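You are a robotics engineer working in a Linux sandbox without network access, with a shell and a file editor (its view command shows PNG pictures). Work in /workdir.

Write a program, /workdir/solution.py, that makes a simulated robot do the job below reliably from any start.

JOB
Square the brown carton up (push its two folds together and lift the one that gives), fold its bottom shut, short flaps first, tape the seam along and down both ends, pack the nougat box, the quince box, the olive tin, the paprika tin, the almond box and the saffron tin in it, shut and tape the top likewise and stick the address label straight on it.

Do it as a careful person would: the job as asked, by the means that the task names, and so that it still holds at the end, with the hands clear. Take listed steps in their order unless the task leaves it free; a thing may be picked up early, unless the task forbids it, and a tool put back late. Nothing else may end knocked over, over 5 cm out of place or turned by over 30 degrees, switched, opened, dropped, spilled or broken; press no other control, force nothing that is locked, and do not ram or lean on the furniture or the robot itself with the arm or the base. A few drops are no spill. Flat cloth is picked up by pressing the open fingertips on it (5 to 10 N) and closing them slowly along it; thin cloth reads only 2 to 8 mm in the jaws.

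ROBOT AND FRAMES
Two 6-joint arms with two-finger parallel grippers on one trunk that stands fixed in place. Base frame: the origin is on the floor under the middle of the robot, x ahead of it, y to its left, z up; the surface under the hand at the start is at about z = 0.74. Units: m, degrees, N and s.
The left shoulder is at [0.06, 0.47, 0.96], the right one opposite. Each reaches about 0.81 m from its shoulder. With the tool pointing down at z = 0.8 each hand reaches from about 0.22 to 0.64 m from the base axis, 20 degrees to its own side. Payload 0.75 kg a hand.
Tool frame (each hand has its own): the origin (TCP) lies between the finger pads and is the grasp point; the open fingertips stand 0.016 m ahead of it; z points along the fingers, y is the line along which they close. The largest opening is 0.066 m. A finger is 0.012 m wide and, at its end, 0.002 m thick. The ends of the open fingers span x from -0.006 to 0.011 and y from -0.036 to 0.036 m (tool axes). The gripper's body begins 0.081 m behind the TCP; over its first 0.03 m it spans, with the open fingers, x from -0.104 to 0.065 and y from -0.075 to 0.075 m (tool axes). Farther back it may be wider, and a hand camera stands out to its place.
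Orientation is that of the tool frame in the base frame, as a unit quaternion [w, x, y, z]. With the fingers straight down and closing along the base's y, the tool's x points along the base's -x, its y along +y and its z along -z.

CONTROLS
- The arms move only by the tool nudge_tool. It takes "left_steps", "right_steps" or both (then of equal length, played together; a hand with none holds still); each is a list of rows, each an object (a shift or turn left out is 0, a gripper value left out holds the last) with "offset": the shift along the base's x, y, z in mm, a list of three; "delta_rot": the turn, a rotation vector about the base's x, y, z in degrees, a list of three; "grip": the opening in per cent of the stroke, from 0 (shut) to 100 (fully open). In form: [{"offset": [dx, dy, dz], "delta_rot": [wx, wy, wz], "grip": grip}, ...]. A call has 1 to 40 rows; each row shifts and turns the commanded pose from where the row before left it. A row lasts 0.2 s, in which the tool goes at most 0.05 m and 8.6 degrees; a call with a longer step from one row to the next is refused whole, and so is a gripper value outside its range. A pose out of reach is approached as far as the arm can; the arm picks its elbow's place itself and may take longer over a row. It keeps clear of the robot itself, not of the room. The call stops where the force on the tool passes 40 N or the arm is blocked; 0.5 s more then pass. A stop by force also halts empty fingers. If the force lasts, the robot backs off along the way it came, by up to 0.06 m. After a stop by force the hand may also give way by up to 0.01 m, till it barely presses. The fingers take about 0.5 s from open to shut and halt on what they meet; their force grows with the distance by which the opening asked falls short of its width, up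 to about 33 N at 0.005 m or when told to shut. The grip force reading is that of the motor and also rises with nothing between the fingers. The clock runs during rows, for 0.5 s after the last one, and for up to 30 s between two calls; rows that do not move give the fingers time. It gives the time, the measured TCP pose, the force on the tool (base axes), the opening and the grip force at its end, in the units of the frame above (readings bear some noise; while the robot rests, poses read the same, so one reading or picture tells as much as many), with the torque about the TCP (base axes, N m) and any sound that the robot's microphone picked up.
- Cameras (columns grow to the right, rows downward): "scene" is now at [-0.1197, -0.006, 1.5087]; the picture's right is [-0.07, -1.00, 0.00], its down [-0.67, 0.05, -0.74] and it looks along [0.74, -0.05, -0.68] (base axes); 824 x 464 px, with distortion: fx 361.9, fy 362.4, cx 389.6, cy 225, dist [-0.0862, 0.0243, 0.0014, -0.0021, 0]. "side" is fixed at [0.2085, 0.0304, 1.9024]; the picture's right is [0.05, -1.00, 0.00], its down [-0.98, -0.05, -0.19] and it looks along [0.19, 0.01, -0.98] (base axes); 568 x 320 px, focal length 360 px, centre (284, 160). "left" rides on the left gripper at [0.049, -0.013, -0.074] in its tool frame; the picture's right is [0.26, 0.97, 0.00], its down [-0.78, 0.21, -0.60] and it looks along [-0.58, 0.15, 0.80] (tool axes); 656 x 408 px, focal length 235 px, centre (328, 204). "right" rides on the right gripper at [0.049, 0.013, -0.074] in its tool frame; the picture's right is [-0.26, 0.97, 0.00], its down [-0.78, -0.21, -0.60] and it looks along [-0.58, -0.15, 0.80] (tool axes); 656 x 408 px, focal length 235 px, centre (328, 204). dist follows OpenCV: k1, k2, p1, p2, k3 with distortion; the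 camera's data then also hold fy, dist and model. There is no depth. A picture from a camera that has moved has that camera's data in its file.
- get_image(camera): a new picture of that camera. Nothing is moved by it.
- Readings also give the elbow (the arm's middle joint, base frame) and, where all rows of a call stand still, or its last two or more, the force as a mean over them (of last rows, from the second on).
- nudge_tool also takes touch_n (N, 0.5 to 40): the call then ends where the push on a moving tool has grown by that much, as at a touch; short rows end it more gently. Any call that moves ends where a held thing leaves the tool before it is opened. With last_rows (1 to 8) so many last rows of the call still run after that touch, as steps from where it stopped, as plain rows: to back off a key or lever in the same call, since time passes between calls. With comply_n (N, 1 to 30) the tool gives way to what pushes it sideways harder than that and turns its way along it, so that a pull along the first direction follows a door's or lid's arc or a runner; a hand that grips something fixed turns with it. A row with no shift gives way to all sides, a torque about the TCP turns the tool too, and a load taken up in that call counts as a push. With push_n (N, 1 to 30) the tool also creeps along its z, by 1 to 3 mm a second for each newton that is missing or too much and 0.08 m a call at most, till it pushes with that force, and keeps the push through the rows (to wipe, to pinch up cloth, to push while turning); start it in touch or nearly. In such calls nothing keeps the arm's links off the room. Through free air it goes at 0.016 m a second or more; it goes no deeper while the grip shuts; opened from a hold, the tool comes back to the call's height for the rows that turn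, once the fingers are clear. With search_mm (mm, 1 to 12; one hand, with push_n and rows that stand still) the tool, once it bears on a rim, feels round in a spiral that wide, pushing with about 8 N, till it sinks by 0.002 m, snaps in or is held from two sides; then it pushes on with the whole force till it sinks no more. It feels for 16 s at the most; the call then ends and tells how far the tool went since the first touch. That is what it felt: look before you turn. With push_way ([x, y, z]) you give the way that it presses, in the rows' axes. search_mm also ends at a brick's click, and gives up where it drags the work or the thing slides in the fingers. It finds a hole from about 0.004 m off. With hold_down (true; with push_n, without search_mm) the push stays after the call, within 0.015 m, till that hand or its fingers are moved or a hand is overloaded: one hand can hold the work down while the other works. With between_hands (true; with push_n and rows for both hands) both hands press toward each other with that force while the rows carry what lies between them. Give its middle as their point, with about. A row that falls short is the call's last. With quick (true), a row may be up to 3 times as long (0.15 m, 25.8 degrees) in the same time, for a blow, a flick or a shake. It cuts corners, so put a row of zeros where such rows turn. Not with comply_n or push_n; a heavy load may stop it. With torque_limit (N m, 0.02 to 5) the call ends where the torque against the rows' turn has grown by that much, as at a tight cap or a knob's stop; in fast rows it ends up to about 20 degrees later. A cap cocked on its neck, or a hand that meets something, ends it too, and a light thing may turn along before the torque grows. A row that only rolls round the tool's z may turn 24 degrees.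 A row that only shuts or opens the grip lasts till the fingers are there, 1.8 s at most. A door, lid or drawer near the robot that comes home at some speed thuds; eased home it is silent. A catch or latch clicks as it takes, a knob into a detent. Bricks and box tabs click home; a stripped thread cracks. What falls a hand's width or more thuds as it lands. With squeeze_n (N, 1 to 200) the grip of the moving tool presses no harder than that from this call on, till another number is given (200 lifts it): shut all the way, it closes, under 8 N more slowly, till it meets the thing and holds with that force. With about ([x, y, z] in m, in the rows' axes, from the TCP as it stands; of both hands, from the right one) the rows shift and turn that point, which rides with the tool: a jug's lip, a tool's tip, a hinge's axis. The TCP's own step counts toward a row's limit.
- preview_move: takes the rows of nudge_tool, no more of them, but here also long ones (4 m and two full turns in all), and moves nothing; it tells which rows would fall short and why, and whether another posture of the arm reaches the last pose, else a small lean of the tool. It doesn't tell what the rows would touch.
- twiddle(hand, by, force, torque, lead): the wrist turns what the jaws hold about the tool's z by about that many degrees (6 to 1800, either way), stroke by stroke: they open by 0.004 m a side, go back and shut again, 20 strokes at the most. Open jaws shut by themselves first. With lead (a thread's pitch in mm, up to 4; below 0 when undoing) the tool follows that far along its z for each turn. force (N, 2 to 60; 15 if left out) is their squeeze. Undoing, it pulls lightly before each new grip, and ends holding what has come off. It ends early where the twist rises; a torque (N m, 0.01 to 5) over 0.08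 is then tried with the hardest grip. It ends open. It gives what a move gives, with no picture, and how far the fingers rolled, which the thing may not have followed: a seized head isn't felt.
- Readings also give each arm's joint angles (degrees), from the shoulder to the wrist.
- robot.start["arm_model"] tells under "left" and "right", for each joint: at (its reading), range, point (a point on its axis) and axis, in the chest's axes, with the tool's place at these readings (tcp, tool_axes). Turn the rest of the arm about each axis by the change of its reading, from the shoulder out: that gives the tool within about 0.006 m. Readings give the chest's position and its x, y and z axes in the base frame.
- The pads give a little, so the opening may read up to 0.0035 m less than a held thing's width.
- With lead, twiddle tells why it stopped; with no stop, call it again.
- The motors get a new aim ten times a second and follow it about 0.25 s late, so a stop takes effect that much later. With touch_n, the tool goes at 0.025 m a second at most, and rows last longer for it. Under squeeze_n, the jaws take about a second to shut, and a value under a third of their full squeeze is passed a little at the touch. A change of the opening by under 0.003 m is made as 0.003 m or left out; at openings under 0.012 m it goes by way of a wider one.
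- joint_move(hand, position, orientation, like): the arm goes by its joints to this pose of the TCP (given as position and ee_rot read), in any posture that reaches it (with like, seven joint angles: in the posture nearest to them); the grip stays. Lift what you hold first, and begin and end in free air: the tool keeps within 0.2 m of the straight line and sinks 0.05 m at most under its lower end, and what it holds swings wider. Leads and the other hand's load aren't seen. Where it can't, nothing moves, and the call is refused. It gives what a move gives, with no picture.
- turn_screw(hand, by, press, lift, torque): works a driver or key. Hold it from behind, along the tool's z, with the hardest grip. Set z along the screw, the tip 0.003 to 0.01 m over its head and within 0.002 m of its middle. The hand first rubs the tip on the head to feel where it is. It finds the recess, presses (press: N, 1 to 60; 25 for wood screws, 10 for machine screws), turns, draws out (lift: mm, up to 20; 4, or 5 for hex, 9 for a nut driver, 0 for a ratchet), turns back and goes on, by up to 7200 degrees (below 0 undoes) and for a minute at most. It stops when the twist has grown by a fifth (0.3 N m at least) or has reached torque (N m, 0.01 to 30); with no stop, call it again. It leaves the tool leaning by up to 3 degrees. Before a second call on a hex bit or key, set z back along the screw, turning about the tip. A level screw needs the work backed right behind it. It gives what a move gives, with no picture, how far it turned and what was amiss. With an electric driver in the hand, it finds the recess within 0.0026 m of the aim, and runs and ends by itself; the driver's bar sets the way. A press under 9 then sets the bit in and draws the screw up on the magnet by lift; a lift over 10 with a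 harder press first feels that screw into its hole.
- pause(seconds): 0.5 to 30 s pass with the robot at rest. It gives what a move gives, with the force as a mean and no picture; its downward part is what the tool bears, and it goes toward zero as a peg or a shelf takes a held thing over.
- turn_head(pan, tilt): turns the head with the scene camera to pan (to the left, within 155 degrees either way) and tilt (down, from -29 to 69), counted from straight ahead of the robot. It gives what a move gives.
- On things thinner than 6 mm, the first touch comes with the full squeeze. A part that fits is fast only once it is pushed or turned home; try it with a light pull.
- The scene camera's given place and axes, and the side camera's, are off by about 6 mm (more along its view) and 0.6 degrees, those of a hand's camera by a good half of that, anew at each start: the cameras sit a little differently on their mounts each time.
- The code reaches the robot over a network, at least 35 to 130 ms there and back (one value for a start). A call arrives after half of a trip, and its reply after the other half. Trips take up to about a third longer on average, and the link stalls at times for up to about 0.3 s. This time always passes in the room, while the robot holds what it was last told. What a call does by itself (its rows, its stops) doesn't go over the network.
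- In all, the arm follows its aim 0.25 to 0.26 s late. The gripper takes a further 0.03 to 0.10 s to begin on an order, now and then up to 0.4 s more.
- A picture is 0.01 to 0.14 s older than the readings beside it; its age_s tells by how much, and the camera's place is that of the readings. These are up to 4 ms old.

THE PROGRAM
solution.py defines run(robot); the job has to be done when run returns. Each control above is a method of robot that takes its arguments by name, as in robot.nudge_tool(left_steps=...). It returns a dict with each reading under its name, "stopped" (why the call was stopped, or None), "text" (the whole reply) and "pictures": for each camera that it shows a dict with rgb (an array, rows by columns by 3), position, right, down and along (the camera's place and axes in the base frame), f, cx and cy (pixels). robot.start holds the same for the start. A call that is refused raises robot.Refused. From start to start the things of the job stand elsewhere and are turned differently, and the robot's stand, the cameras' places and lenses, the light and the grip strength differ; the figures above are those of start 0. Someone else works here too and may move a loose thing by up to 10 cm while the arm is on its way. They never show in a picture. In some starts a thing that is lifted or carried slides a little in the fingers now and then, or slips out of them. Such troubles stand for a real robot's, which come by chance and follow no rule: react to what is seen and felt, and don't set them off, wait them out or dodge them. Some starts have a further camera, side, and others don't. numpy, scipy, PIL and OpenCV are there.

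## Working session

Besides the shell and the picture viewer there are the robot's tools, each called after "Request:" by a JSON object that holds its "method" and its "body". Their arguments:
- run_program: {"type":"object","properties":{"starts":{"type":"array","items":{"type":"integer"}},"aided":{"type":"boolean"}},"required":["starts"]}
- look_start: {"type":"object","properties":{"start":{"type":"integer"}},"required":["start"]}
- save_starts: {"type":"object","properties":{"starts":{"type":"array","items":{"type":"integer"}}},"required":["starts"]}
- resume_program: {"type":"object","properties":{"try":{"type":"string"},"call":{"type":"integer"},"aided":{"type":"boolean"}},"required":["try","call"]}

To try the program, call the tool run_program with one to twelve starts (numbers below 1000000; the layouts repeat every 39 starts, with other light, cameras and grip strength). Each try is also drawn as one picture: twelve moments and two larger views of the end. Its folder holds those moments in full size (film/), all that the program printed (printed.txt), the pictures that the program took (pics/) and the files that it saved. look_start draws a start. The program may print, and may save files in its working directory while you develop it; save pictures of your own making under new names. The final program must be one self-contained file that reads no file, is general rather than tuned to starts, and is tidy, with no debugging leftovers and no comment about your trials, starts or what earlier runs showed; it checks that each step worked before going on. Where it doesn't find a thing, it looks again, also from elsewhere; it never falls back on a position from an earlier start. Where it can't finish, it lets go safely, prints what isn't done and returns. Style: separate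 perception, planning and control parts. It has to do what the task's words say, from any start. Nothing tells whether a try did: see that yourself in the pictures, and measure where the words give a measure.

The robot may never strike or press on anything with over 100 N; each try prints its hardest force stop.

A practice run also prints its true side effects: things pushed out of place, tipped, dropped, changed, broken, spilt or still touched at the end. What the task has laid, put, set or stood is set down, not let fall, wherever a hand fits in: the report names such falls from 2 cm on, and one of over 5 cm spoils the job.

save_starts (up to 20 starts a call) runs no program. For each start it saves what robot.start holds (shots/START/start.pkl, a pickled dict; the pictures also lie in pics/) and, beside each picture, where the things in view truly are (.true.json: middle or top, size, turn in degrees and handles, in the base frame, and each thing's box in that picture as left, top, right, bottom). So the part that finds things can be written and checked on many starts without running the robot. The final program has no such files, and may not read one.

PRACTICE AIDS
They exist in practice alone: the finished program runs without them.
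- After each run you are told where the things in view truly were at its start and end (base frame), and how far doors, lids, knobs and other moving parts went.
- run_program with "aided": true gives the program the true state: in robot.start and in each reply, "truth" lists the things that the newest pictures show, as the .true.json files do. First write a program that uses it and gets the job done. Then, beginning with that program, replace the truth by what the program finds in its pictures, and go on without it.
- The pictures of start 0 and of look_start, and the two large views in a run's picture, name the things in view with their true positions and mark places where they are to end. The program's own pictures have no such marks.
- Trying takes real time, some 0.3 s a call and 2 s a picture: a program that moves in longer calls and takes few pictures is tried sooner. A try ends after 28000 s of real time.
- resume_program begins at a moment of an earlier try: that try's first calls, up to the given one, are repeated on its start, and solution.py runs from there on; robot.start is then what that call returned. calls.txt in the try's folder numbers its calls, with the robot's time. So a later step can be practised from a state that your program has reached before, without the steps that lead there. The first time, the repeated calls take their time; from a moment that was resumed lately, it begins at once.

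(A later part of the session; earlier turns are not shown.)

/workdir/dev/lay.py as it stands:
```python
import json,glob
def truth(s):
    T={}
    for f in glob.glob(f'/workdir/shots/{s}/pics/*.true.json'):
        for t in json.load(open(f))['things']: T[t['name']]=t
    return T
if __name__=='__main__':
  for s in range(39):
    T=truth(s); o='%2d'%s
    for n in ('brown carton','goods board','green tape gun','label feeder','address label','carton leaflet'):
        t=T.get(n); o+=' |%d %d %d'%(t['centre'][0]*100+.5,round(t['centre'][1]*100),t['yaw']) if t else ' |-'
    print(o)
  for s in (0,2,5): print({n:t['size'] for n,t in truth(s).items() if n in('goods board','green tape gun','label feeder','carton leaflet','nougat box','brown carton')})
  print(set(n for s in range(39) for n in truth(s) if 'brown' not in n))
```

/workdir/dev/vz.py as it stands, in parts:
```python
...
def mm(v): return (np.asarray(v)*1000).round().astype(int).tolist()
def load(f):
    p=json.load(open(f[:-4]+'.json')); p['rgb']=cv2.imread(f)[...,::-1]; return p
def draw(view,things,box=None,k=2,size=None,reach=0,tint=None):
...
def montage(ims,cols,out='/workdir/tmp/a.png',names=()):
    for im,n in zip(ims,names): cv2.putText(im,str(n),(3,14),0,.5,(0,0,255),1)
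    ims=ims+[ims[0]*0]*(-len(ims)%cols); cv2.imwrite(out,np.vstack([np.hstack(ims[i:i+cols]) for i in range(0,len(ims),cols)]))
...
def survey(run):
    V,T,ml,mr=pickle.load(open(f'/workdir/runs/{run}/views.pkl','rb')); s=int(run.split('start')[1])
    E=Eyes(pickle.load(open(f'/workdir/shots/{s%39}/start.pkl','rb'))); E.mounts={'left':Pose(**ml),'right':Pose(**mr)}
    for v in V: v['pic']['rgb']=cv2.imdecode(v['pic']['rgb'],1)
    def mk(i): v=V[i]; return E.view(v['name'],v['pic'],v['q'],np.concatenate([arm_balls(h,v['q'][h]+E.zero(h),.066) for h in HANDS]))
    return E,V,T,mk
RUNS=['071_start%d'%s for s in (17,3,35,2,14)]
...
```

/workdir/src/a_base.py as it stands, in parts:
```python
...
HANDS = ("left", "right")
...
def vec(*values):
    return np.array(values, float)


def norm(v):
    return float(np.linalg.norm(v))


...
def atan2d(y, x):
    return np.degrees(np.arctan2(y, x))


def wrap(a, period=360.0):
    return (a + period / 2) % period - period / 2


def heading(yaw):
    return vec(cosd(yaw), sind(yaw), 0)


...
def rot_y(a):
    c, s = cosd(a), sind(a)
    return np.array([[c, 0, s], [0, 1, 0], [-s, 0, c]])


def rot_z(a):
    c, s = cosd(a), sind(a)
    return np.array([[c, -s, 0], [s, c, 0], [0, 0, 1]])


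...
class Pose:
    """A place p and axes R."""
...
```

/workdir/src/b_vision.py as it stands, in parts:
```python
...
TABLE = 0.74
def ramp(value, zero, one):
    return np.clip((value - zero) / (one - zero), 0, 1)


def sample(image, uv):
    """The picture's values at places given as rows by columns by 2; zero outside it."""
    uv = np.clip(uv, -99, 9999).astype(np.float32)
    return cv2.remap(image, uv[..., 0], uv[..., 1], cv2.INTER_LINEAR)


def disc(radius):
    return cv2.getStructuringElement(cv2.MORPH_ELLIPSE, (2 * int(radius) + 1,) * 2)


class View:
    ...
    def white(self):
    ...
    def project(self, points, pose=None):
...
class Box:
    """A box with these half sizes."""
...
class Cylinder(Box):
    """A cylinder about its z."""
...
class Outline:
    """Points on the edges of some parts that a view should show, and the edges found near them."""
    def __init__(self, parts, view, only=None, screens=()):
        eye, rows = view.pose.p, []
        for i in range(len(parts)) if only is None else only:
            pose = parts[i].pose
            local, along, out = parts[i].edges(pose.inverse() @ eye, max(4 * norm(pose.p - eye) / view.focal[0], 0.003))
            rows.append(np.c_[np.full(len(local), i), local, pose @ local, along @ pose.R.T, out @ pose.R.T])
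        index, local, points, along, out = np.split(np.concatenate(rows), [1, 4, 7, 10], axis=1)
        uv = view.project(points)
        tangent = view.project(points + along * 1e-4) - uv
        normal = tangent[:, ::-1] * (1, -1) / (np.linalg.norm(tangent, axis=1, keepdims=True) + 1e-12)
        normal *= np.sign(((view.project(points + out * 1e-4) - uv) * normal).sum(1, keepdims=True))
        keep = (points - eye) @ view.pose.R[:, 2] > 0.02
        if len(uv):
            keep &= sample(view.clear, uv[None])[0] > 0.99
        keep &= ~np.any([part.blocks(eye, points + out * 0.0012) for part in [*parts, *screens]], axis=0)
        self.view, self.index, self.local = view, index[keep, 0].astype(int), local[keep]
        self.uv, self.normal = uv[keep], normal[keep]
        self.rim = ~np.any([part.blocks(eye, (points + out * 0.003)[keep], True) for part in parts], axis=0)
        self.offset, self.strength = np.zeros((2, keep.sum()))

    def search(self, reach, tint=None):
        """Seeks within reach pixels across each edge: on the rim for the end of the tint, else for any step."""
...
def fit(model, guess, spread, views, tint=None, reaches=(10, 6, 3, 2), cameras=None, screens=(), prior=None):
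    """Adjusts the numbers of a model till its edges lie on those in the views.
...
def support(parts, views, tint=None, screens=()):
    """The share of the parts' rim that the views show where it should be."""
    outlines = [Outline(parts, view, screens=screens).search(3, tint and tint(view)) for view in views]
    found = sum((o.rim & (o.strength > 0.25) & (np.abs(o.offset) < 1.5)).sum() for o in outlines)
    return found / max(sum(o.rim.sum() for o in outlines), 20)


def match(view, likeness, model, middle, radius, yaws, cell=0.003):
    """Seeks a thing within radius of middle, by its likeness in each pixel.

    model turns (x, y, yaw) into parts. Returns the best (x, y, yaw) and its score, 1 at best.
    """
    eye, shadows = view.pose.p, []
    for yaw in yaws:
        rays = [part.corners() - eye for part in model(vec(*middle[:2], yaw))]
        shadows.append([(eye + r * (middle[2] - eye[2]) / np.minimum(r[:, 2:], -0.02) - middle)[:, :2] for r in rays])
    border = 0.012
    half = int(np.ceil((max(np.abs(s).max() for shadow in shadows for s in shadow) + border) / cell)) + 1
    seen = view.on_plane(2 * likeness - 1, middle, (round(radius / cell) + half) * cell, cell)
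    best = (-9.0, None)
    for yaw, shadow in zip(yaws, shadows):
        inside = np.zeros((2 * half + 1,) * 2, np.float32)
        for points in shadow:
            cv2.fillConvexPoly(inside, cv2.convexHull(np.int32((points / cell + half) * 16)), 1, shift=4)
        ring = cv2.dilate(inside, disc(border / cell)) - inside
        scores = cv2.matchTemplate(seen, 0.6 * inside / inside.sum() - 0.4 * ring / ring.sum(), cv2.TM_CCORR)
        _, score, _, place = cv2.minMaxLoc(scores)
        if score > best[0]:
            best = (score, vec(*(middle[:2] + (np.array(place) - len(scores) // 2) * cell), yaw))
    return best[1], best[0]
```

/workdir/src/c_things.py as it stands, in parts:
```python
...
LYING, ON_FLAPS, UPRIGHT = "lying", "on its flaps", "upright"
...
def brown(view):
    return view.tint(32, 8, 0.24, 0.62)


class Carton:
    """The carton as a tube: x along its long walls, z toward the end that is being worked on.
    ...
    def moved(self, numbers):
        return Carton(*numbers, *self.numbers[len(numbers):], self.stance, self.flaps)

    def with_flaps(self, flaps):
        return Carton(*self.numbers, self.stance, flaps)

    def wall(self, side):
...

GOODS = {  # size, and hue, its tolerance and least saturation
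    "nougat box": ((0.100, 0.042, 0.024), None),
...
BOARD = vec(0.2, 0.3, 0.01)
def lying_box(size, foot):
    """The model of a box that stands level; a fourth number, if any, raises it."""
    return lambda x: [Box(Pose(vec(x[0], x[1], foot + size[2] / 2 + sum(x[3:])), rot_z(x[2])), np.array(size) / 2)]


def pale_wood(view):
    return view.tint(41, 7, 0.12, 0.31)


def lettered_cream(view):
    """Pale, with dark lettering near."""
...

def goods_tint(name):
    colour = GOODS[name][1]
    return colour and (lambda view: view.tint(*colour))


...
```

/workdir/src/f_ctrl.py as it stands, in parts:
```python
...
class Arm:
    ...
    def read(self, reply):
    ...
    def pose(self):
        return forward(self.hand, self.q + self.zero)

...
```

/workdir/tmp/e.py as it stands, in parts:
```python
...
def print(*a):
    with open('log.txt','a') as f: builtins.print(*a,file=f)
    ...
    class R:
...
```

```bash
cd /workdir && export PYTHONPATH=dev:$PYTHONPATH && cat > tmp/t.py <<'E'
from vz import *
ER=pickle.load(open('tmp/errs.pkl','rb')); ims=[]
for r in RUNS:
    E,V,T,mk=survey(r); E.errors=ER[r]; t=T.get('carton leaflet'); print(r,t and {k:v for k,v in t.items() if k!='name'},T['brown carton']['centre'])
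    ims.append(draw(mk(18),[],box=(100,0,700,300),size=(540,270)))
montage(ims,3)
E
python3 tmp/t.py
```

```text
071_start17 {'centre': [0.725, 0.01, 0.873], 'size': [0.42, 0.193, 0.265], 'yaw': -90.0, 'tilt': 0, 'foot_top_z': [0.74, 1.005]} [0.406, 0.068, 0.742]
071_start3 None [0.348, -0.019, 0.742]
071_start35 {'centre': [0.714, 0.199, 0.873], 'size': [0.42, 0.193, 0.265], 'yaw': -104.0, 'tilt': 0, 'foot_top_z': [0.74, 1.005]} [0.365, 0.212, 0.742]
071_start2 {'centre': [0.655, -0.067, 0.873], 'size': [0.42, 0.193, 0.265], 'yaw': -89.0, 'tilt': 0, 'foot_top_z': [0.74, 1.005]} [0.413, 0.015, 0.742]
071_start14 None [0.46, 0.067, 0.742]
```

View /workdir/tmp/a.png

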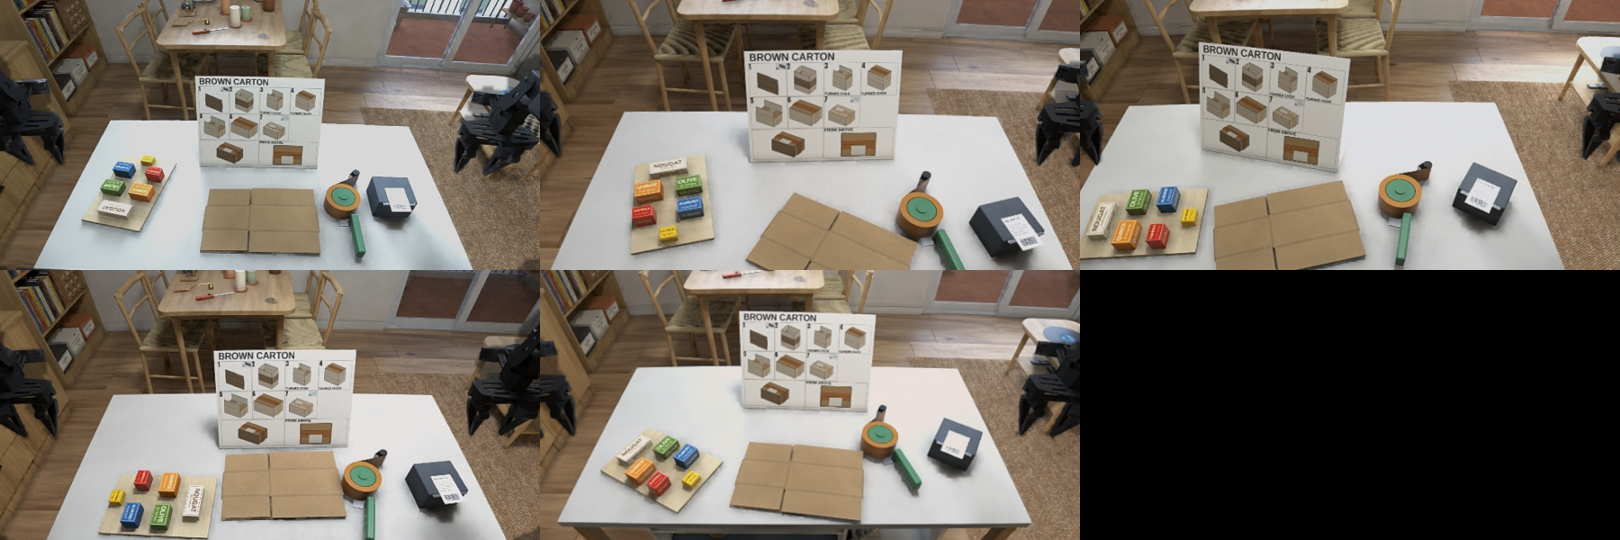

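```bash
cd /workdir && for r in $(ls runs | grep -E '^0(3[0-9]|4[0-7])'); do echo -n "$r:$(awk '/^def run\(robot\)/{f=1} f' runs/$r/solution.py | grep -oE 'squeeze_path|stand_path|pop_open|fold_path|flap_path' | sort -u | tr '\n' ' ') "; done; echo; head -3 runs/046_start17/printed.txt | cut -c1-200
```

```text
030_start17: 031_start17: 032_start17: 033_start17:pop_open  034_start17: 035_start17: 036_start17:stand_path  037_start17:pop_open squeeze_path  038_start17:pop_open squeeze_path  039_start17:stand_path  040_start17:flap_path stand_path  041_start17: 042_start17: 043_start17: 044_start17:fold_path  045_start17:fold_path  046_start17:fold_path  047_start17:fold_path  
```

```bash
cd /workdir && for r in 038 040 046; do echo "== $r"; awk '/^def run\(robot\)/{f=1} f' runs/${r}_start17/solution.py; cut -c1-170 runs/${r}_start17/log.txt | head -24; done
```

```text
== 038
def run(robot):
    b=Dev(robot); b.state(); C,u,v=cf(b); pop_open(b,C,u); B=C+u*.105+Z*.0035
    def to(ths,ld): b.go(*squeeze_path(B,u,ths,[ld]*len(ths)),step=.012,turn=4,free=False,say=True); truth_carton(b)
    b.go(*squeeze_path(B,u,(35,45),(.014,.010)),step=.008,turn=3,free=False)
    to(range(55,130,10),.006); b.take(robot.pause(seconds=25))
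    to(range(115,60,-10),.003); to((55,),0.)
    to(range(65,150,10),.006); to((155,),.006); to((163,),.006); to(range(155,90,-10),.003);to((85,75),.002); to((65,55),0.)
    b.go(b.left.goal+Z*.05-u*.04,b.right.goal+u*.04+Z*.04); truth_carton(b)
no saved state
   C ([392, 134, 742], -94.0, 0) bw:178 lw:2 rw:2
t25 l:[402, 246, 758] sh[-3, -11, 1] F[-7, 11, 12] w66.0 r:[381, -116, 763] sh[-5, 11, 2] F[-3, -12, 3] w65.8  
corners [-102, 2, 4] [239, 6, 10]
t30 l:[404, 245, 758] sh[-6, -21, 0] F[-11, 18, 17] w66.0 r:[388, -106, 813] sh[-12, 16, 3] F[-2, -11, 0] w66.0  
t35 l:[399, 161, 836] sh[-6, -7, 1] F[-1, 5, 2] w66.0 r:[386, -39, 895] sh[-6, -1, -8] F[-1, -3, 5] w65.8  
   K mid [389, 59, 858] u -95 v [1.0, -0.08, -0.0] th 124.2  err 1 9
t64 l:[400, 222, 780] sh[-2, 2, -1] F[-1, 0, -1] w66.0 r:[378, -86, 873] sh[-2, -1, -1] F[-3, -3, 1] w66.0  
   K mid [383, 37, 813] u -94 v [1.0, -0.07, -0.0] th 86.2  err 0 9
t65 l:[400, 233, 767] sh[-1, 1, 1] F[-3, 0, 0] w66.0 r:[378, -94, 866] sh[-2, -1, -1] F[-2, -3, 0] w66.0  
   K mid [383, 31, 813] u -94 v [1.0, -0.07, -0.0] th 81.4  err 1 9
t70 l:[404, 151, 841] sh[-12, -21, 13] F[-1, 18, -4] w65.8 r:[397, -31, 886] sh[-16, 12, -8] F[-6, -20, 13] w66.0  
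   K mid [394, 43, 834] u -94 v [1.0, -0.06, -0.0] th 135.0  err 1 8
t71 l:[417, 155, 842] sh[-26, -37, 19] F[-1, 28, -8] w65.5 r:[411, -30, 888] sh[-29, 22, -16] F[-7, -30, 22] w66.0  
   K mid [408, 45, 836] u -94 v [1.0, -0.07, 0.0] th 135.0  err 1 8
t72 l:[422, 158, 843] sh[0, 0, 0] F[1, 1, 0] w66.0 r:[417, -29, 888] sh[0, 0, 0] F[2, 1, 2] w65.8 stopped in row 1 (right hand): the force on the tool passed its limit at
   K mid [414, 48, 836] u -93 v [1.0, -0.05, -0.0] th 135.0  err 1 8
t76 l:[393, 190, 806] sh[4, 3, 3] F[2, -2, -3] w66.0 r:[373, -70, 886] sh[5, 3, 1] F[3, 3, 0] w66.0  
   K mid [391, 22, 808] u -94 v [1.0, -0.06, 0.0] th 112.2  err 1 9
t78 l:[393, 212, 787] sh[5, 3, 2] F[0, 1, -2] w66.0 r:[374, -84, 879] sh[3, 2, 0] F[-1, -1, -2] w66.0  
   K mid [391, 17, 810] u -94 v [1.0, -0.06, -0.0] th 107.9  err 0 9
t79 l:[395, 230, 765] sh[4, 4, 3] F[-2, 1, 1] w66.0 r:[372, -96, 861] sh[4, 2, 3] F[-2, -2, 1] w66.0  
   K mid [391, 12, 811] u -94 v [1.0, -0.06, 0.0] th 103.7  err 1 9
   K mid [390, -3, 814] u -94 v [1.0, -0.06, -0.0] th 90.8  err 1 9
== 040
def run(robot):
    b=Dev(robot); K,th,fl=truth_carton(b)
    P=stand_path(K,th,vec(.39,0.0,0),-90,25,1,12); G=P[0]-Z*.009; back=-G.R[:,2]
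    b.go(left=b.left.goal+Z*.15,right=b.right.goal+Z*.1); jgo(b,'left',Pose([.33,.35,1.0],DOWN))
    jgo(b,'right',G+back*.04+Z*.13,grip={'right':.04}); b.go(right=[G+back*.045+Z*.01,G],step=.015)
    b.go(right=P[0],step=.005,grip={'right':0},free=False,rest=2); b.go(right=P[1:],free=False,say=True)
    b.grip('right',.03); b.go(right=b.right.goal-b.right.goal.R[:,2]*.06); b.go(right=b.right.goal-Y*.15); K,th,fl=truth_carton(b); m,u,w=box(K,th)
    def paths(A,rr=None): 
        r=np.interp(A,(0,70,120),(.05,.042,.032)); t=np.interp(A,(0,120),(40,12))
        return [flap_path(m+Z*.045+s*u*.107,-s*u,A,r,t) for s in (-1,1)]
    L,R=paths([0]); print(both('left',L[0]),both('right',R[0]))
    b.travel({h:inverse(h,P) for h,P in (('left',L[0]-u*.05+Z*.04),('right',R[0]+u*.05+Z*.04))},grip={h:.04 for h in HANDS}); b.go(L[0]-u*.01,R[0]+u*.01); b.settle(*HANDS)
    for A in ((0,15,30),(45,60,75,90),(100,110),(120,),(110,90,70,50,30)):
        b.go(*paths(A),step=.01,free=False,say=True); truth_carton(b)
    b.go(b.left.goal-u*.03+Z*.05,b.right.goal+u*.03+Z*.05); truth_carton(b)
   K mid [390, -3, 814] u -94 v [1.0, -0.06, -0.0] th 90.8  err 1 9
t101 r:[465, -21, 961] sh[-3, 0, -1] F[-5, -4, 0] w2.3  
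   K mid [393, 2, 859] u -90 v [0.0, -0.0, -1.0] th 88.2 fb:1 err 1 7
[[33, 12, 102, 44, 51, 98], [33, 12, 102, -136, -51, -82]] [[33, 12, 102, 44, 51, 99], [33, 12, 102, -136, -51, -81]]
t116 l:[400, 109, 960] sh[-7, -8, -1] F[-2, 6, 1] w40.0 r:[400, -105, 960] sh[-7, 7, -1] F[-2, -8, 1] w40.3  
   K mid [392, 2, 859] u -88 v [0.0, 0.0, -1.0] th 88.1 fb:1 lb:20 rb:21 err 1 8
t118 l:[397, 76, 932] sh[-4, 2, -10] F[-2, 3, 4] w39.8 r:[397, -73, 931] sh[-4, -2, -9] F[0, -2, 5] w40.0  
   K mid [388, 2, 859] u -88 v [-0.0, 0.0, -1.0] th 88.1 fb:1 lb:72 rb:75 err 1 8
t119 l:[394, 74, 923] sh[-1, 7, -10] F[-2, -1, 5] w39.8 r:[394, -71, 923] sh[-1, -7, -10] F[0, 1, 4] w40.0  
   K mid [385, 1, 859] u -89 v [0.0, 0.0, -1.0] th 88.1 fb:1 lb:87 rb:88 err 1 8
t120 l:[393, 76, 920] sh[0, 8, -10] F[-2, 0, 4] w39.8 r:[393, -72, 918] sh[0, -8, -9] F[-1, 0, 4] w40.3  
   K mid [385, 2, 859] u -88 v [0.0, 0.0, -1.0] th 88.1 fb:1 lb:93 rb:96 err 1 8
t123 l:[394, 100, 962] sh[-1, 0, -2] F[3, -4, 1] w40.0 r:[394, -98, 958] sh[-2, 0, 1] F[4, 3, 0] w40.3  
   K mid [387, 1, 859] u -88 v [-0.0, 0.0, -1.0] th 87.8 fb:1 lb:46 rb:48 err 1 8
   K mid [387, 1, 859] u -88 v [-0.0, 0.0, -1.0] th 87.8 fb:1 lb:46 rb:48 err 1 8
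== 046
def run(robot):
    b=Dev(robot); K,th,fl=truth_carton(b); m,u,w=box(K,th); u=u*np.sign(u[1])
    def paths(A,r=.024,tq=.15): return pair(*[fold_path(h,m+Z*.045+s*u*.1065,-s*u,A,(20,5),0,r,tq) for h,s in (('left',1),('right',-1))])
    p=paths([55],tq=0); L,R=p['left'][0],p['right'][0]
    b.go(L+u*.01+Z*.03,R-u*.01+Z*.03,grip={h:.03 for h in HANDS}); b.go(L,R); b.settle(*HANDS)
    for hold in (0,10,30):
        b.go(**paths((75,90,105,120,130)),step=.005,free=False,say=True)
        if hold: robot.pause(seconds=hold)
        truth_carton(b)
        b.go(**paths((100,80,55),tq=0),step=.01,free=False); truth_carton(b)
    b.go(b.left.goal+u*.03+Z*.06,b.right.goal-u*.03+Z*.06); robot.pause(seconds=20); truth_carton(b)
   K mid [392, 2, 859] u -89 v [-0.0, -0.0, -1.0] th 88.8 lb:74 rb:76 err 1 8
t159 l:[392, 91, 909] sh[-3, -2, 1] F[0, -5, 6] w29.9 r:[395, -88, 906] sh[-1, 3, 4] F[0, 4, 6] w30.4  
   K mid [392, 1, 859] u -89 v [0.0, 0.0, -1.0] th 89.3 lb:132 rb:136 err 1 8
   K mid [392, 1, 859] u -89 v [-0.0, -0.0, -1.0] th 89.2 lb:75 rb:77 err 1 8
t163 l:[391, 91, 907] sh[-1, -2, 3] F[1, -6, 7] w29.9 r:[393, -88, 905] sh[0, 3, 5] F[0, 4, 5] w30.4  
   K mid [392, 1, 859] u -89 v [0.0, 0.0, -1.0] th 89.3 lb:140 rb:137 err 1 8
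   K mid [392, 1, 859] u -89 v [0.0, 0.0, -1.0] th 89.3 lb:84 rb:82 err 1 8
t178 l:[392, 90, 905] sh[-3, -1, 5] F[0, -4, 4] w29.9 r:[395, -88, 906] sh[-1, 3, 4] F[-1, 4, 5] w30.4  
   K mid [393, 1, 859] u -89 v [-0.0, -0.0, -1.0] th 89.2 lb:138 rb:137 err 1 8
   K mid [392, 1, 859] u -89 v [0.0, 0.0, -1.0] th 89.2 lb:84 rb:82 err 1 8
   K mid [392, 1, 859] u -89 v [0.0, 0.0, -1.0] th 89.2 lb:84 rb:82 err 1 8
```

```bash
cd /workdir && for r in 038 040; do awk '/^def (diamond|shape|squeeze_path|stand_path)/{f=1;print;next} /^def /{f=0} f' runs/${r}_start17/solution.py | md5sum; done; awk '/^def (diamond|shape|squeeze_path|stand_path)/{f=1;print;next} /^def /{f=0} f' tmp/steps.py | md5sum; awk '/^def (diamond|shape|squeeze_path)/{f=1;print;next} /^def /{f=0} f' runs/038_start17/solution.py; head -5 runs/071_start17/calls.txt | cut -c1-150; tail -2 runs/071_start17/calls.txt | cut -c1-150;  awk '/^def run\(robot\)/{f=1} f' runs/037_start17/solution.py;  cut -c1-170 runs/037_start17/log.txt | head -30
```

```text
aadf63bf8b55711079f51c0e7e4cd14b  -
c7d2e14dca6e801d366d679f9264997b  -
c7d2e14dca6e801d366d679f9264997b  -
def diamond(B,u,th,sl,lead,tl,tr,inset=0.):
    """both tools on the two folds; B the lower right hinge"""
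    v=cross(Z,u); e=u*cosd(th-sl)+Z*sind(th-sl); A=B+.21*(-u*cosd(sl)+Z*sind(sl)); D=B+.14*e; d=unit(D-A)
    n=u*sind(th-sl)-Z*cosd(th-sl)
    return (corner_at(A-u*.003+Z*.002+d*lead+inset*.3*e,frame(-Z*cosd(tl)+u*sind(tl),y=v)),corner_at(D+u*.003-d*lead-inset*e,frame(-Z*cosd(tr)-u*sind(tr),y=-v)))
def shape(th):
    s=np.clip((th-45)/75,0,2); return s*24,17+min(70,45*np.clip((th-30)/80,0,2)),20+25*np.clip((th-30)/60,0,1)
def squeeze_path(B,u,ths,leads,inset=0.):
    P=[diamond(B+u*.05*(1-cosd(th)),u,th,shape(th)[0],ld,*shape(th)[1:],inset) for th,ld in zip(ths,leads)]
    return [p[0] for p in P],[p[1] for p in P]
1 1.4 s nudge_tool
2 5.4 s nudge_tool
3 5.5 s get_image
4 6.8 s turn_head
5 6.9 s get_image
56 107.1 s nudge_tool
57 107.2 s get_image
def run(robot):
    b=Dev(robot); b.state(); C,u,v=cf(b); pop_open(b,C,u); B=C+u*.105+Z*.0035
    for ths,ld in (((35,45),(.014,.010)),((55,65),(.008,.007)),((75,85),(.007,.007)),((95,105),(.007,.007)),((115,125),(.007,.007))):
        b.go(*squeeze_path(B,u,ths,ld),step=.008,turn=3,free=False,say=True); truth_carton(b)
    b.go(*squeeze_path(B,u,(115,105,95,85),(.005,.004,.003,.003)),step=.008,turn=3,free=False,say=True); truth_carton(b)
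    b.go(*squeeze_path(B,u,(75,65,55,45),(.003,.003,.003,0)),step=.008,turn=3,free=False,say=True); truth_carton(b)
    b.go(b.left.goal+Z*.02-u*.04,b.right.goal+u*.03+Z*.03); truth_carton(b)
   C ([392, 134, 742], -94.0, 0) bw:178 lw:2 rw:2
t26 l:[401, 246, 758] sh[-2, -11, 0] F[-7, 10, 7] w66.0 r:[381, -116, 763] sh[-5, 11, 2] F[-3, -13, 4] w66.0  
corners [-102, 1, 5] [239, 6, 10]
t30 l:[404, 246, 758] sh[-5, -21, 1] F[-9, 17, 12] w65.0 r:[388, -107, 814] sh[-12, 17, 2] F[-1, -10, 0] w66.0  
t32 l:[401, 235, 758] sh[-2, -10, 2] F[-1, 7, 6] w66.0 r:[380, -100, 851] sh[-4, 5, 0] F[3, -1, -1] w66.0  
   K mid [390, 67, 791] u -94 v [1.0, -0.07, -0.01] th 38.3  err 1 8
t33 l:[399, 213, 780] sh[-1, -5, 1] F[3, 2, -4] w66.0 r:[380, -97, 871] sh[-4, 3, 0] F[3, 0, 0] w66.0  
   K mid [389, 57, 813] u -94 v [1.0, -0.07, 0.0] th 61.5  err 1 8
t35 l:[397, 191, 799] sh[-1, -8, 2] F[-1, 5, 1] w66.0 r:[380, -91, 886] sh[-4, 2, -4] F[2, 0, 1] w66.0  
   K mid [389, 50, 832] u -93 v [1.0, -0.06, -0.0] th 81.1  err 1 9
t37 l:[398, 162, 819] sh[-5, -9, 1] F[-2, 6, 2] w66.0 r:[382, -80, 895] sh[-5, 0, -7] F[-3, -4, 3] w66.0  
   K mid [391, 40, 848] u -94 v [1.0, -0.07, 0.0] th 102.6  err 1 9
t39 l:[400, 130, 841] sh[-9, -9, -1] F[0, 6, 0] w66.0 r:[384, -69, 895] sh[-6, -1, -9] F[-2, -4, 5] w65.8  
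   K mid [393, 29, 860] u -94 v [1.0, -0.08, -0.0] th 124.3  err 1 9
t42 l:[396, 186, 799] sh[0, 0, 0] F[2, -2, -3] w66.0 r:[379, -92, 886] sh[-3, 0, -3] F[0, 0, -2] w66.0  
   K mid [389, 31, 814] u -94 v [1.0, -0.07, -0.0] th 87.1  err 1 9
t45 l:[399, 232, 759] sh[0, 2, -1] F[-4, 2, 10] w66.0 r:[377, -104, 856] sh[-2, -1, -1] F[-2, -3, 0] w66.0  
   K mid [388, 22, 812] u -94 v [1.0, -0.07, 0.0] th 78.4  err 0 9
   K mid [387, 8, 808] u -94 v [1.0, -0.07, -0.0] th 66.7  err 1 9
```

```bash
cd /workdir && python3 - <<'E'
s=open('/workdir/src/c_things.py').read()
s=s.replace('''GOODS = {''','''def flap_evidence(carton, side, views, tints, screens):
    """How much of a flap's edges the views show where this carton has them, less what they lack."""
    parts, total = carton.parts(), 0.0
    for view, tint in zip(views, tints):
        outline = Outline(parts, view, [side], screens).search(2, tint)
        total += (np.minimum(outline.strength, 0.6) * np.exp(-outline.offset ** 2 / 2.5) - 0.17).sum()
    return total


def find_carton(expected, views, radius, flaps=None, screens=()):
    """The carton within radius of where it is expected, and how sure that is.

    flaps: for each side whose flap may have moved, the least and the greatest angle.
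    """
    tints, flaps = [brown(view) for view in views], flaps or {}
    turn = min(90, 15 + 400 * radius)
    place, _ = match(views[0], tints[0], expected.model, expected.middle, radius,
                     expected.yaw + np.arange(-turn, turn + 1, 4), 0.004)
    x, _ = fit(expected.model, np.r_[place, expected.corner], (0.008, 0.008, 4, 2), views, brown, (6, 4, 3), screens=screens)
    carton = expected.moved(x)
    spread = np.r_[0.004, 0.004, 2, 2, [5 if side in flaps else 2 for side in range(4)]]
    for _ in range(2 if flaps else 1):
        for side, (least, most) in flaps.items():
            angles = np.arange(least, most + 1, 4)
            scores = [flap_evidence(carton.with_flaps({side: a}), side, views, tints, screens) for a in angles]
            carton = carton.with_flaps({side: angles[np.argmax(scores - 0.01 * np.abs(angles - expected.flaps[side]))]})
        x, backing = fit(lambda x: Carton(*x[:4], expected.stance, x[4:]).parts(), np.r_[carton.numbers, carton.flaps],
                         spread, views, brown, (3, 2, 2), screens=screens)
        carton = Carton(*x[:4], expected.stance, x[4:])
    return carton, backing


def find_lying_carton(expected, views):
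    """The carton on its side, however far it stands open."""
    def score(corner):
        guess = Carton(*expected.numbers[:3], corner, LYING)
        place, likeness = match(views[0], brown(views[0]), guess.model, guess.middle, 0.1, guess.yaw + np.arange(-24, 25, 6), 0.005)
        return likeness, guess.moved(place)

    guesses = sorted(map(score, (2, 20, 40, 55, 70, 85, 100)), key=lambda item: -item[0])
    return max((find_carton(guess, views, 0.01) for _, guess in guesses[:3]), key=lambda item: item[1])


GOODS = {''')
s=s.replace('''    def with_flaps(self, flaps):
        return Carton(*self.numbers, self.stance, flaps)
''','''    def with_flaps(self, angles):
        return Carton(*self.numbers, self.stance, [angles.get(side, old) for side, old in enumerate(self.flaps)])

    def facing(self, yaw):
        """The same standing carton, with its x the way that is nearer to yaw."""
        halves = round((yaw - self.yaw) / 180)
        return Carton(*self.numbers + (0, 0, 180 * halves, 0), self.stance, np.roll(self.flaps, 2 * halves))
''')
a=s.index('def goods_tint'); 
s=s[:a]+'''def goods_tint(name, view):
    """Glare takes the colours in the hands' pictures, so those go by edges alone."""
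    colour = GOODS[name][1]
    return view.tint(*colour) if colour and view.name not in HANDS else None


def goods_box(name, views, guesses, size, foot, screens=()):
    """The box that fits best, starting from each of the guesses (x, y, yaw)."""
    model = lying_box(size, foot)
    place, backing = max((fit(model, guess, (0.005, 0.005, 6), views, lambda view: goods_tint(name, view), (6, 4, 3, 2),
                              screens=screens) for guess in guesses), key=lambda item: item[1])
    return model(place)[0], backing


def find_goods(name, view, middle, radius, foot, size=None):
    """One of the goods as a box, and how sure that is."""
    size, tint = size or GOODS[name][0], goods_tint(name, view)
    model = lying_box((*size[:2], 0), foot + size[2]) if tint is None else lying_box(size, foot)
    likeness, place = lettered_cream(view) if tint is None else tint, middle
    for span in (radius, 0.02):
        place, score = match(view, likeness, model, vec(*place[:2], foot + size[2]), span, range(0, 180, 6), 0.002)
    box, backing = goods_box(name, [view], [place], size, foot)
    return box, min(2 * score, 0.3 + backing)


def find_board(view):
    model = lying_box(BOARD, TABLE)
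    wares = np.max([goods_tint(name, view) for name in GOODS if GOODS[name][1]], axis=0)
    likeness = np.maximum(pale_wood(view), 0.8 * wares)
    place, score = match(view, likeness, model, vec(0.48, 0.38, TABLE), 0.25, range(0, 180, 5), 0.005)
    place, _ = fit(model, place, (0.01, 0.01, 5), [view], pale_wood, (5, 3))
    return model(place), 2 * score


ROLLER = 0.012
GUN_HEIGHT = TABLE + 0.029
GUN_BALLS = np.array([(0, 0, 0, 0.027), (-0.04, 0.018, 0, 0.034), (-0.104, 0.061, 0, 0.06), (-0.16, 0.035, 0, 0.035)]
                     + [(x, 0.035, 0, 0.019) for x in (-0.21, -0.245, -0.28)])


def gun_parts(pose):
    """The hub, handle and roll of the tape gun: its origin is in the roller, x to the nose, y to the roll."""
    def at(*place):
        return pose @ Pose(vec(*place), np.eye(3))

    return [Cylinder(at(-0.104, 0.061, 0), 0.038, 0.0255), Box(at(-0.228, 0.035, 0), (0.0645, 0.009, 0.0155)),
            Cylinder(at(-0.104, 0.061, 0), 0.054, 0.025)]


def whole_gun(pose):
    return gun_parts(pose) + [Box(pose @ Pose(vec(-0.085, 0.012, 0), np.eye(3)), (0.098, 0.025, 0.029))]


def lying_gun(x):
    """The gun's pose on the table, from the place of its middle."""
    return Pose(vec(x[0], x[1], GUN_HEIGHT), rot_z(x[2])) @ Pose(vec(0.14, -0.052, 0), np.eye(3))


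def gun_green(view):
    return view.tint(145, 25, 0.22)


def gun_colours(view):
    return np.maximum(gun_green(view), view.tint(30, 9, 0.46))


def find_gun(views, middle, radius):
    def greens(x):
        hub, handle, _ = gun_parts(lying_gun(x))
        return [Cylinder(hub.pose + Z * hub.half[2], hub.half[0], 0), handle]

    place = middle
    for span, yaws in ((radius, range(-180, 180, 8)), (0.02, None)):
        place, score = match(views[0], gun_green(views[0]), greens, vec(*place[:2], GUN_HEIGHT + 0.02), span,
                             yaws or place[2] + np.arange(-8, 9, 2))
    place, _ = fit(lambda x: gun_parts(lying_gun(x)), place, (0.006, 0.006, 4), views, gun_colours, (6, 4, 3, 2))
    return lying_gun(place), 1.5 * score


LABEL = vec(0.09, 0.06, 0)
LABEL_HEIGHT = TABLE + 0.0755
FEEDER = vec(0.1086, 0.118, 0.074)


def feeder_parts(x):
    """The label and the feeder under it, from the label's middle and the way into the feeder."""
    label = Pose(vec(x[0], x[1], LABEL_HEIGHT), rot_z(x[2]))
    return [Box(label, LABEL / 2), Box(label @ Pose(vec(0.0425, 0, -0.0385), np.eye(3)), FEEDER / 2)]


def slate(view):
    return np.float32(ramp(view.value, 0.72, 0.58) * ramp(np.abs(wrap(view.hue - 30)) + 99 * (view.saturation < 0.2), 40, 60))


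def find_feeder(views, middle, radius):
    view = views[0]
    pixel = norm(view.pose.p - vec(*middle[:2], LABEL_HEIGHT)) / view.focal[0]
    body = cv2.morphologyEx(slate(view) * view.clear, cv2.MORPH_CLOSE, disc(0.033 / pixel))
    rough, score = match(view, body, lying_box(FEEDER, TABLE), vec(*middle[:2], LABEL_HEIGHT), radius, range(-48, 49, 6))
    guesses = [np.r_[rough[:2] - 0.0425 * heading(rough[2] + turn)[:2], rough[2] + turn] for turn in (0, 90, -90)]
    place, backing = max((fit(feeder_parts, guess, (0.006, 0.006, 5), views, None, (6, 4, 3, 2)) for guess in guesses),
                         key=lambda item: support(feeder_parts(item[0])[:1], views) + item[1])
    return feeder_parts(place), min(2 * score, backing)


def leaflet_parts(x):
    """The leaflet on its stand, from the middle of its foot."""
    foot = Pose(vec(x[0], x[1], TABLE), rot_z(x[2]) @ rot_y(33))
    return [Box(foot @ Pose(Z * 0.158, np.eye(3)), (0.003, 0.21, 0.158))]


def find_leaflet(view):
    """By its rows of drawings on white."""
    stroke = disc(0.036 * view.focal[0])
    paper = cv2.morphologyEx(view.rgb.min(2), cv2.MORPH_CLOSE, stroke)
    drawn = ramp(paper - view.rgb.min(2), 0.15, 0.3)
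    likeness = np.float32(ramp(paper, 0.6, 0.75) * ramp(cv2.morphologyEx(drawn, cv2.MORPH_CLOSE, stroke), 0.2, 0.6))
    place = vec(0.66, 0.05)
    for radius in (0.25, 0.08, 0.03):
        place, score = match(view, likeness, leaflet_parts, vec(*place[:2], TABLE), radius, range(-30, 31, 6), 0.008)
    place, _ = fit(leaflet_parts, place, (0.02, 0.02, 5), [view], None, (8, 5, 3))
    return leaflet_parts(place), 2 * score
'''
open('/workdir/src/c_things.py','w').write(s)
E
export PYTHONPATH=dev:$PYTHONPATH; cat > tmp/t.py <<'E'
from vz import *
ER=pickle.load(open('tmp/errs.pkl','rb')); ims=[]
for r in RUNS:
    E,V,T,mk=survey(r); E.errors=ER[r]; sc=mk(18); A,B=mk(19),mk(20); t0=time.time(); bd,q=find_board(sc); o=r[4:]+' B%.1f %s'%(q,mm((bd[0].pose.p-T['goods board']['centre'])[:2])); G=[]
    for n in GOODS:
        g0,q0=find_goods(n,sc,bd[0].pose.p,.17,.75); v=min((A,B),key=lambda v:norm(v.project(g0.pose.p)-(328,100))); y=atan2d(*g0.pose.R[1::-1,0])
        g,q=goods_box(n,[sc,v],[[*g0.pose.p[:2],y+d] for d in (-30,0,30)],GOODS[n][0],.75); G.append([g]); t=T[n]
        o+=' |%s %.1f %.1f %s %d'%(n[:3],q0,q,mm((g.pose.p-t['centre'])[:2]),wrap(atan2d(*g.pose.R[1::-1,0])-t['yaw'],180))
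    g,q=find_gun([sc],vec(.43,-.28,0),.22); t=T['green tape gun']; o+='\n   G%.1f %s %d'%(q,mm((g@vec(-.14,.052,0)-t['centre'])[:2]),atan2d(*g.R[1::-1,0])-t['yaw'])
    l,q=find_feeder([sc],vec(.48,-.45,0),.18); t=T['address label']; o+=' L%.2f %s %d'%(q,mm((l[0].pose.p-t['centre'])[:2]),wrap(atan2d(*l[0].pose.R[1::-1,0])-90-t['yaw']))
    f,q=find_leaflet(sc); print(o,'F%.1f'%q,mm(f[0].pose.p),'%.1fs'%(time.time()-t0))
    ims.append(draw(sc,[bd,gun_parts(g),l,f]+G,box=(100,0,700,300),size=(540,270)))
montage(ims,3)
E
python3 tmp/t.py
```

```text
start17 B0.5 [13, 3] |nou 0.8 0.8 [4, -1] 0 |qui 0.4 0.8 [3, -3] 0 |oli 1.3 0.7 [7, -1] 0 |pap 0.9 0.7 [6, -3] -1 |alm 0.9 0.4 [12, 2] 14 |saf 0.6 0.8 [5, -3] -4
   G1.0 [-3, -1] 0 L0.39 [5, 90] 37 F1.2 [707, 3, 873] 0.9s
start3 B1.2 [11, 0] |nou 1.0 0.8 [8, 0] 0 |qui 1.2 0.8 [8, 1] 0 |oli 0.8 0.4 [10, 0] 3 |pap 1.2 0.7 [8, 0] 0 |alm 0.7 0.9 [8, -1] 0 |saf 1.0 0.6 [6, 0] 4
   G0.9 [10, 0] 0 L0.88 [7, 1] 0 F1.3 [716, -65, 873] 1.0s
start35 B1.3 [-1, 3] |nou 0.8 0.5 [-4, 24] -1 |qui 1.3 1.0 [-3, 3] 0 |oli 0.5 0.4 [-1, 7] -12 |pap 1.2 0.7 [-5, 2] 5 |alm 0.6 0.7 [-2, 4] 0 |saf 1.0 0.6 [-3, 4] 15
   G1.0 [-1, 3] 0 L0.98 [-4, 3] 0 F1.1 [703, 207, 873] 0.9s
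start2 B1.2 [-8, 2] |nou 0.9 0.7 [-10, 1] 0 |qui 1.2 0.7 [-10, 0] 0 |oli 1.3 0.5 [-13, -1] -1 |pap 1.2 0.6 [-10, 1] -7 |alm 1.3 0.8 [-11, 0] 1 |saf 0.8 0.7 [-10, 0] -1
   G1.0 [-8, -1] 1 L0.77 [-11, 0] 0 F1.2 [617, -68, 873] 0.9s
start14 B1.2 [1, -1] |nou 0.8 0.7 [2, -2] 0 |qui 1.2 0.9 [1, -2] 0 |oli 0.6 0.5 [4, -1] 3 |pap 1.0 0.6 [-1, -1] 6 |alm 0.6 0.4 [6, 4] 0 |saf 0.8 0.8 [0, -2] -1
   G0.9 [1, -3] 0 L0.62 [-40, 19] 0 F1.2 [816, -21, 873] 0.9s
```

View /workdir/tmp/a.png

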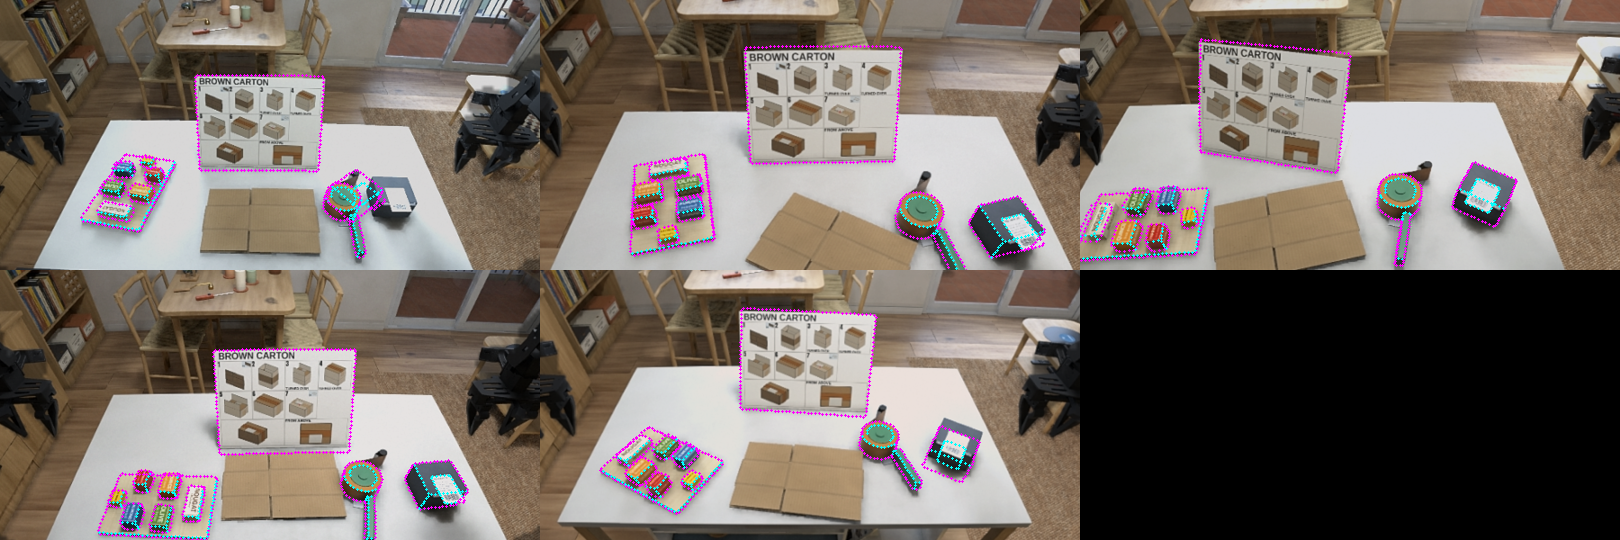

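```bash
cd /workdir && python3 - <<'E'
s=open('/workdir/src/b_vision.py').read()
s=s.replace("def match(view, likeness, model, middle, radius, yaws, cell=0.003):","def match(view, likeness, model, middle, radius, yaws, cell=0.003, unlike=0):")
s=s.replace('''    model turns (x, y, yaw) into parts. Returns the best (x, y, yaw) and its score, 1 at best.
''','''    model turns (x, y, yaw) into parts, of which the first so many are unlike the thing.
    Returns the best (x, y, yaw) and its score, 1 at best.
''')
s=s.replace('''        for points in shadow:
            cv2.fillConvexPoly(inside, cv2.convexHull(np.int32((points / cell + half) * 16)), 1, shift=4)
''','''        for i, points in reversed(list(enumerate(shadow))):
            cv2.fillConvexPoly(inside, cv2.convexHull(np.int32((points / cell + half) * 16)), int(i >= unlike), shift=4)
''')
s=s.replace("self.uv, self.normal = uv[keep], normal[keep]","self.points, self.uv, self.normal = points[keep], uv[keep], normal[keep]")
s+='''

def match_edges(view, model, guess, radius, turn, screens=(), cell=0.002):
    """The (x, y, yaw) near the guess at which the model's edges lie best on edges of the picture."""
    blur = max(0.6 * cell * view.focal[0] / norm(view.pose.p - model(guess)[0].pose.p), 0.8)
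    soft = np.log(cv2.GaussianBlur(view.rgb, (0, 0), blur) + 0.15)
    slopes = [cv2.Sobel(soft, -1, 1 - k, k) * view.clear[..., None] * blur / 8 for k in (0, 1)]
    steps = np.arange(-radius, radius + 1e-6, cell)
    shifts = np.array([(x, y, 0) for x in steps for y in steps])
    best = (-1.0, guess)
    for yaw in guess[2] + np.arange(-turn, turn + 1, 4):
        outline = Outline(model(vec(*guess[:2], yaw)), view, screens=screens)
        if len(outline.uv) > 10:
            uv = view.project(outline.points + shifts[:, None])
            across, along = (np.linalg.norm(sum(sample(slopes[k], uv) * way[:, k:k + 1] for k in (0, 1)), axis=2)
                             for way in (outline.normal, outline.normal[:, ::-1] * (1, -1)))
            scores = np.clip((across - along) / 0.1, -0.3, 1).mean(1)
            if scores.max() > best[0]:
                best = (scores.max(), vec(*(guess[:2] + shifts[scores.argmax(), :2]), yaw))
    return best[1], best[0]
'''
open('/workdir/src/b_vision.py','w').write(s)
s=open('/workdir/src/c_things.py').read()
a=s.index('def slate'); b=s.index('def leaflet_parts')
s=s[:a]+'''def slate(view):
    bluish = np.maximum(ramp(view.saturation, 0.25, 0.15), ramp(np.abs(wrap(view.hue + 140)), 45, 30))
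    return np.float32(ramp(view.value, 0.74, 0.6) * bluish)


def find_feeder(views, middle, radius):
    place = middle
    for span in (radius, 0.02):
        place, score = match(views[0], slate(views[0]), feeder_parts, vec(*place[:2], LABEL_HEIGHT), span, range(-84, 85, 6), unlike=1)
    place, backing = fit(feeder_parts, place, (0.006, 0.006, 5), views, None, (6, 4, 3, 2))
    return feeder_parts(place), min(2 * score, 0.3 + backing)


'''+s[b:]
a=s.index('def goods_tint'); b=s.index('def find_board')
s=s[:a]+'''def goods_tint(name, view):
    colour = GOODS[name][1]
    return colour and view.tint(*colour)


def yaw_of(pose):
    return atan2d(pose.R[1, 0], pose.R[0, 0])


def find_goods(name, view, middle, radius, foot, size=None):
    """One of the goods as a box, and how sure that is."""
    size, tint = size or GOODS[name][0], goods_tint(name, view)
    model = lying_box(size, foot)
    sought = lying_box((*size[:2], 0), foot + size[2]) if tint is None else model
    likeness, place = lettered_cream(view) if tint is None else tint, middle
    for span in (radius, 0.02):
        place, score = match(view, likeness, sought, vec(*place[:2], foot + size[2]), span, range(0, 180, 6), 0.002)
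    place, backing = fit(model, place, (0.005, 0.005, 6), [view], lambda view: tint, (4, 3, 2))
    return model(place)[0], min(2 * score, 0.3 + backing)


def box_close_up(box, view, screens=()):
    """A box that is roughly known, by its edges alone: from near, glare takes its colours."""
    model = lying_box(2 * box.half, box.pose.p[2] - box.half[2])
    place, score = match_edges(view, model, vec(*box.pose.p[:2], yaw_of(box.pose)), 0.03, 48, screens)
    place, _ = fit(model, place, (0.003, 0.003, 4), [view], None, (3, 2), screens=screens)
    return model(place)[0], score


'''+s[b:]
open('/workdir/src/c_things.py','w').write(s)
E
export PYTHONPATH=dev:$PYTHONPATH; sed -i 's/g,q=goods_box.*GOODS\[n\]\[0\],.75);/g,q=box_close_up(g0,v);/' tmp/t.py; python3 tmp/t.py
```

```text
start17 B0.5 [13, 3] |nou 0.8 1.0 [4, -1] 0 |qui 0.4 0.8 [3, -3] 0 |oli 1.3 0.8 [7, -1] 1 |pap 0.9 0.7 [5, -4] -2 |alm 0.9 0.9 [5, -2] 0 |saf 0.6 0.8 [5, -3] 0
   G1.0 [-3, -1] 0 L0.70 [-9, -16] 82 F1.2 [707, 3, 873] 2.1s
start3 B1.2 [11, 0] |nou 1.0 0.8 [8, 1] 0 |qui 1.2 0.8 [7, 1] 0 |oli 0.8 0.7 [9, -1] 1 |pap 1.2 0.9 [7, 5] 0 |alm 0.7 0.9 [8, 0] 0 |saf 1.0 0.8 [6, 1] -1
   G0.9 [10, 0] 0 L1.18 [7, 1] 0 F1.3 [716, -65, 873] 2.2s
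start35 B1.3 [-1, 3] |nou 0.8 0.7 [-3, 3] 0 |qui 1.3 0.8 [-4, 3] 0 |oli 0.5 0.7 [-2, 3] 0 |pap 1.2 0.7 [-6, 11] 0 |alm 0.6 0.9 [-2, 4] 0 |saf 1.0 0.6 [-5, 7] 10
   G1.0 [-1, 3] 0 L1.28 [-4, 3] 0 F1.1 [703, 207, 873] 2.0s
start2 B1.2 [-8, 2] |nou 0.9 0.7 [-11, 1] 0 |qui 1.2 0.8 [-10, 0] 0 |oli 1.3 0.7 [-12, 6] -2 |pap 1.2 0.7 [-11, 0] -3 |alm 1.3 0.7 [-12, 0] 3 |saf 0.8 0.9 [-11, 0] 1
   G1.0 [-8, -1] 1 L1.07 [-10, 0] 0 F1.2 [617, -68, 873] 2.2s
start14 B1.2 [1, -1] |nou 0.8 0.7 [2, -2] 0 |qui 1.2 0.7 [1, -2] 0 |oli 0.6 0.7 [4, -2] 0 |pap 1.0 0.6 [0, -3] 2 |alm 0.6 0.8 [2, -3] 0 |saf 0.8 0.8 [0, -2] -2
   G0.9 [1, -3] 0 L1.28 [-2, -3] 0 F1.2 [816, -21, 873] 2.2s
```

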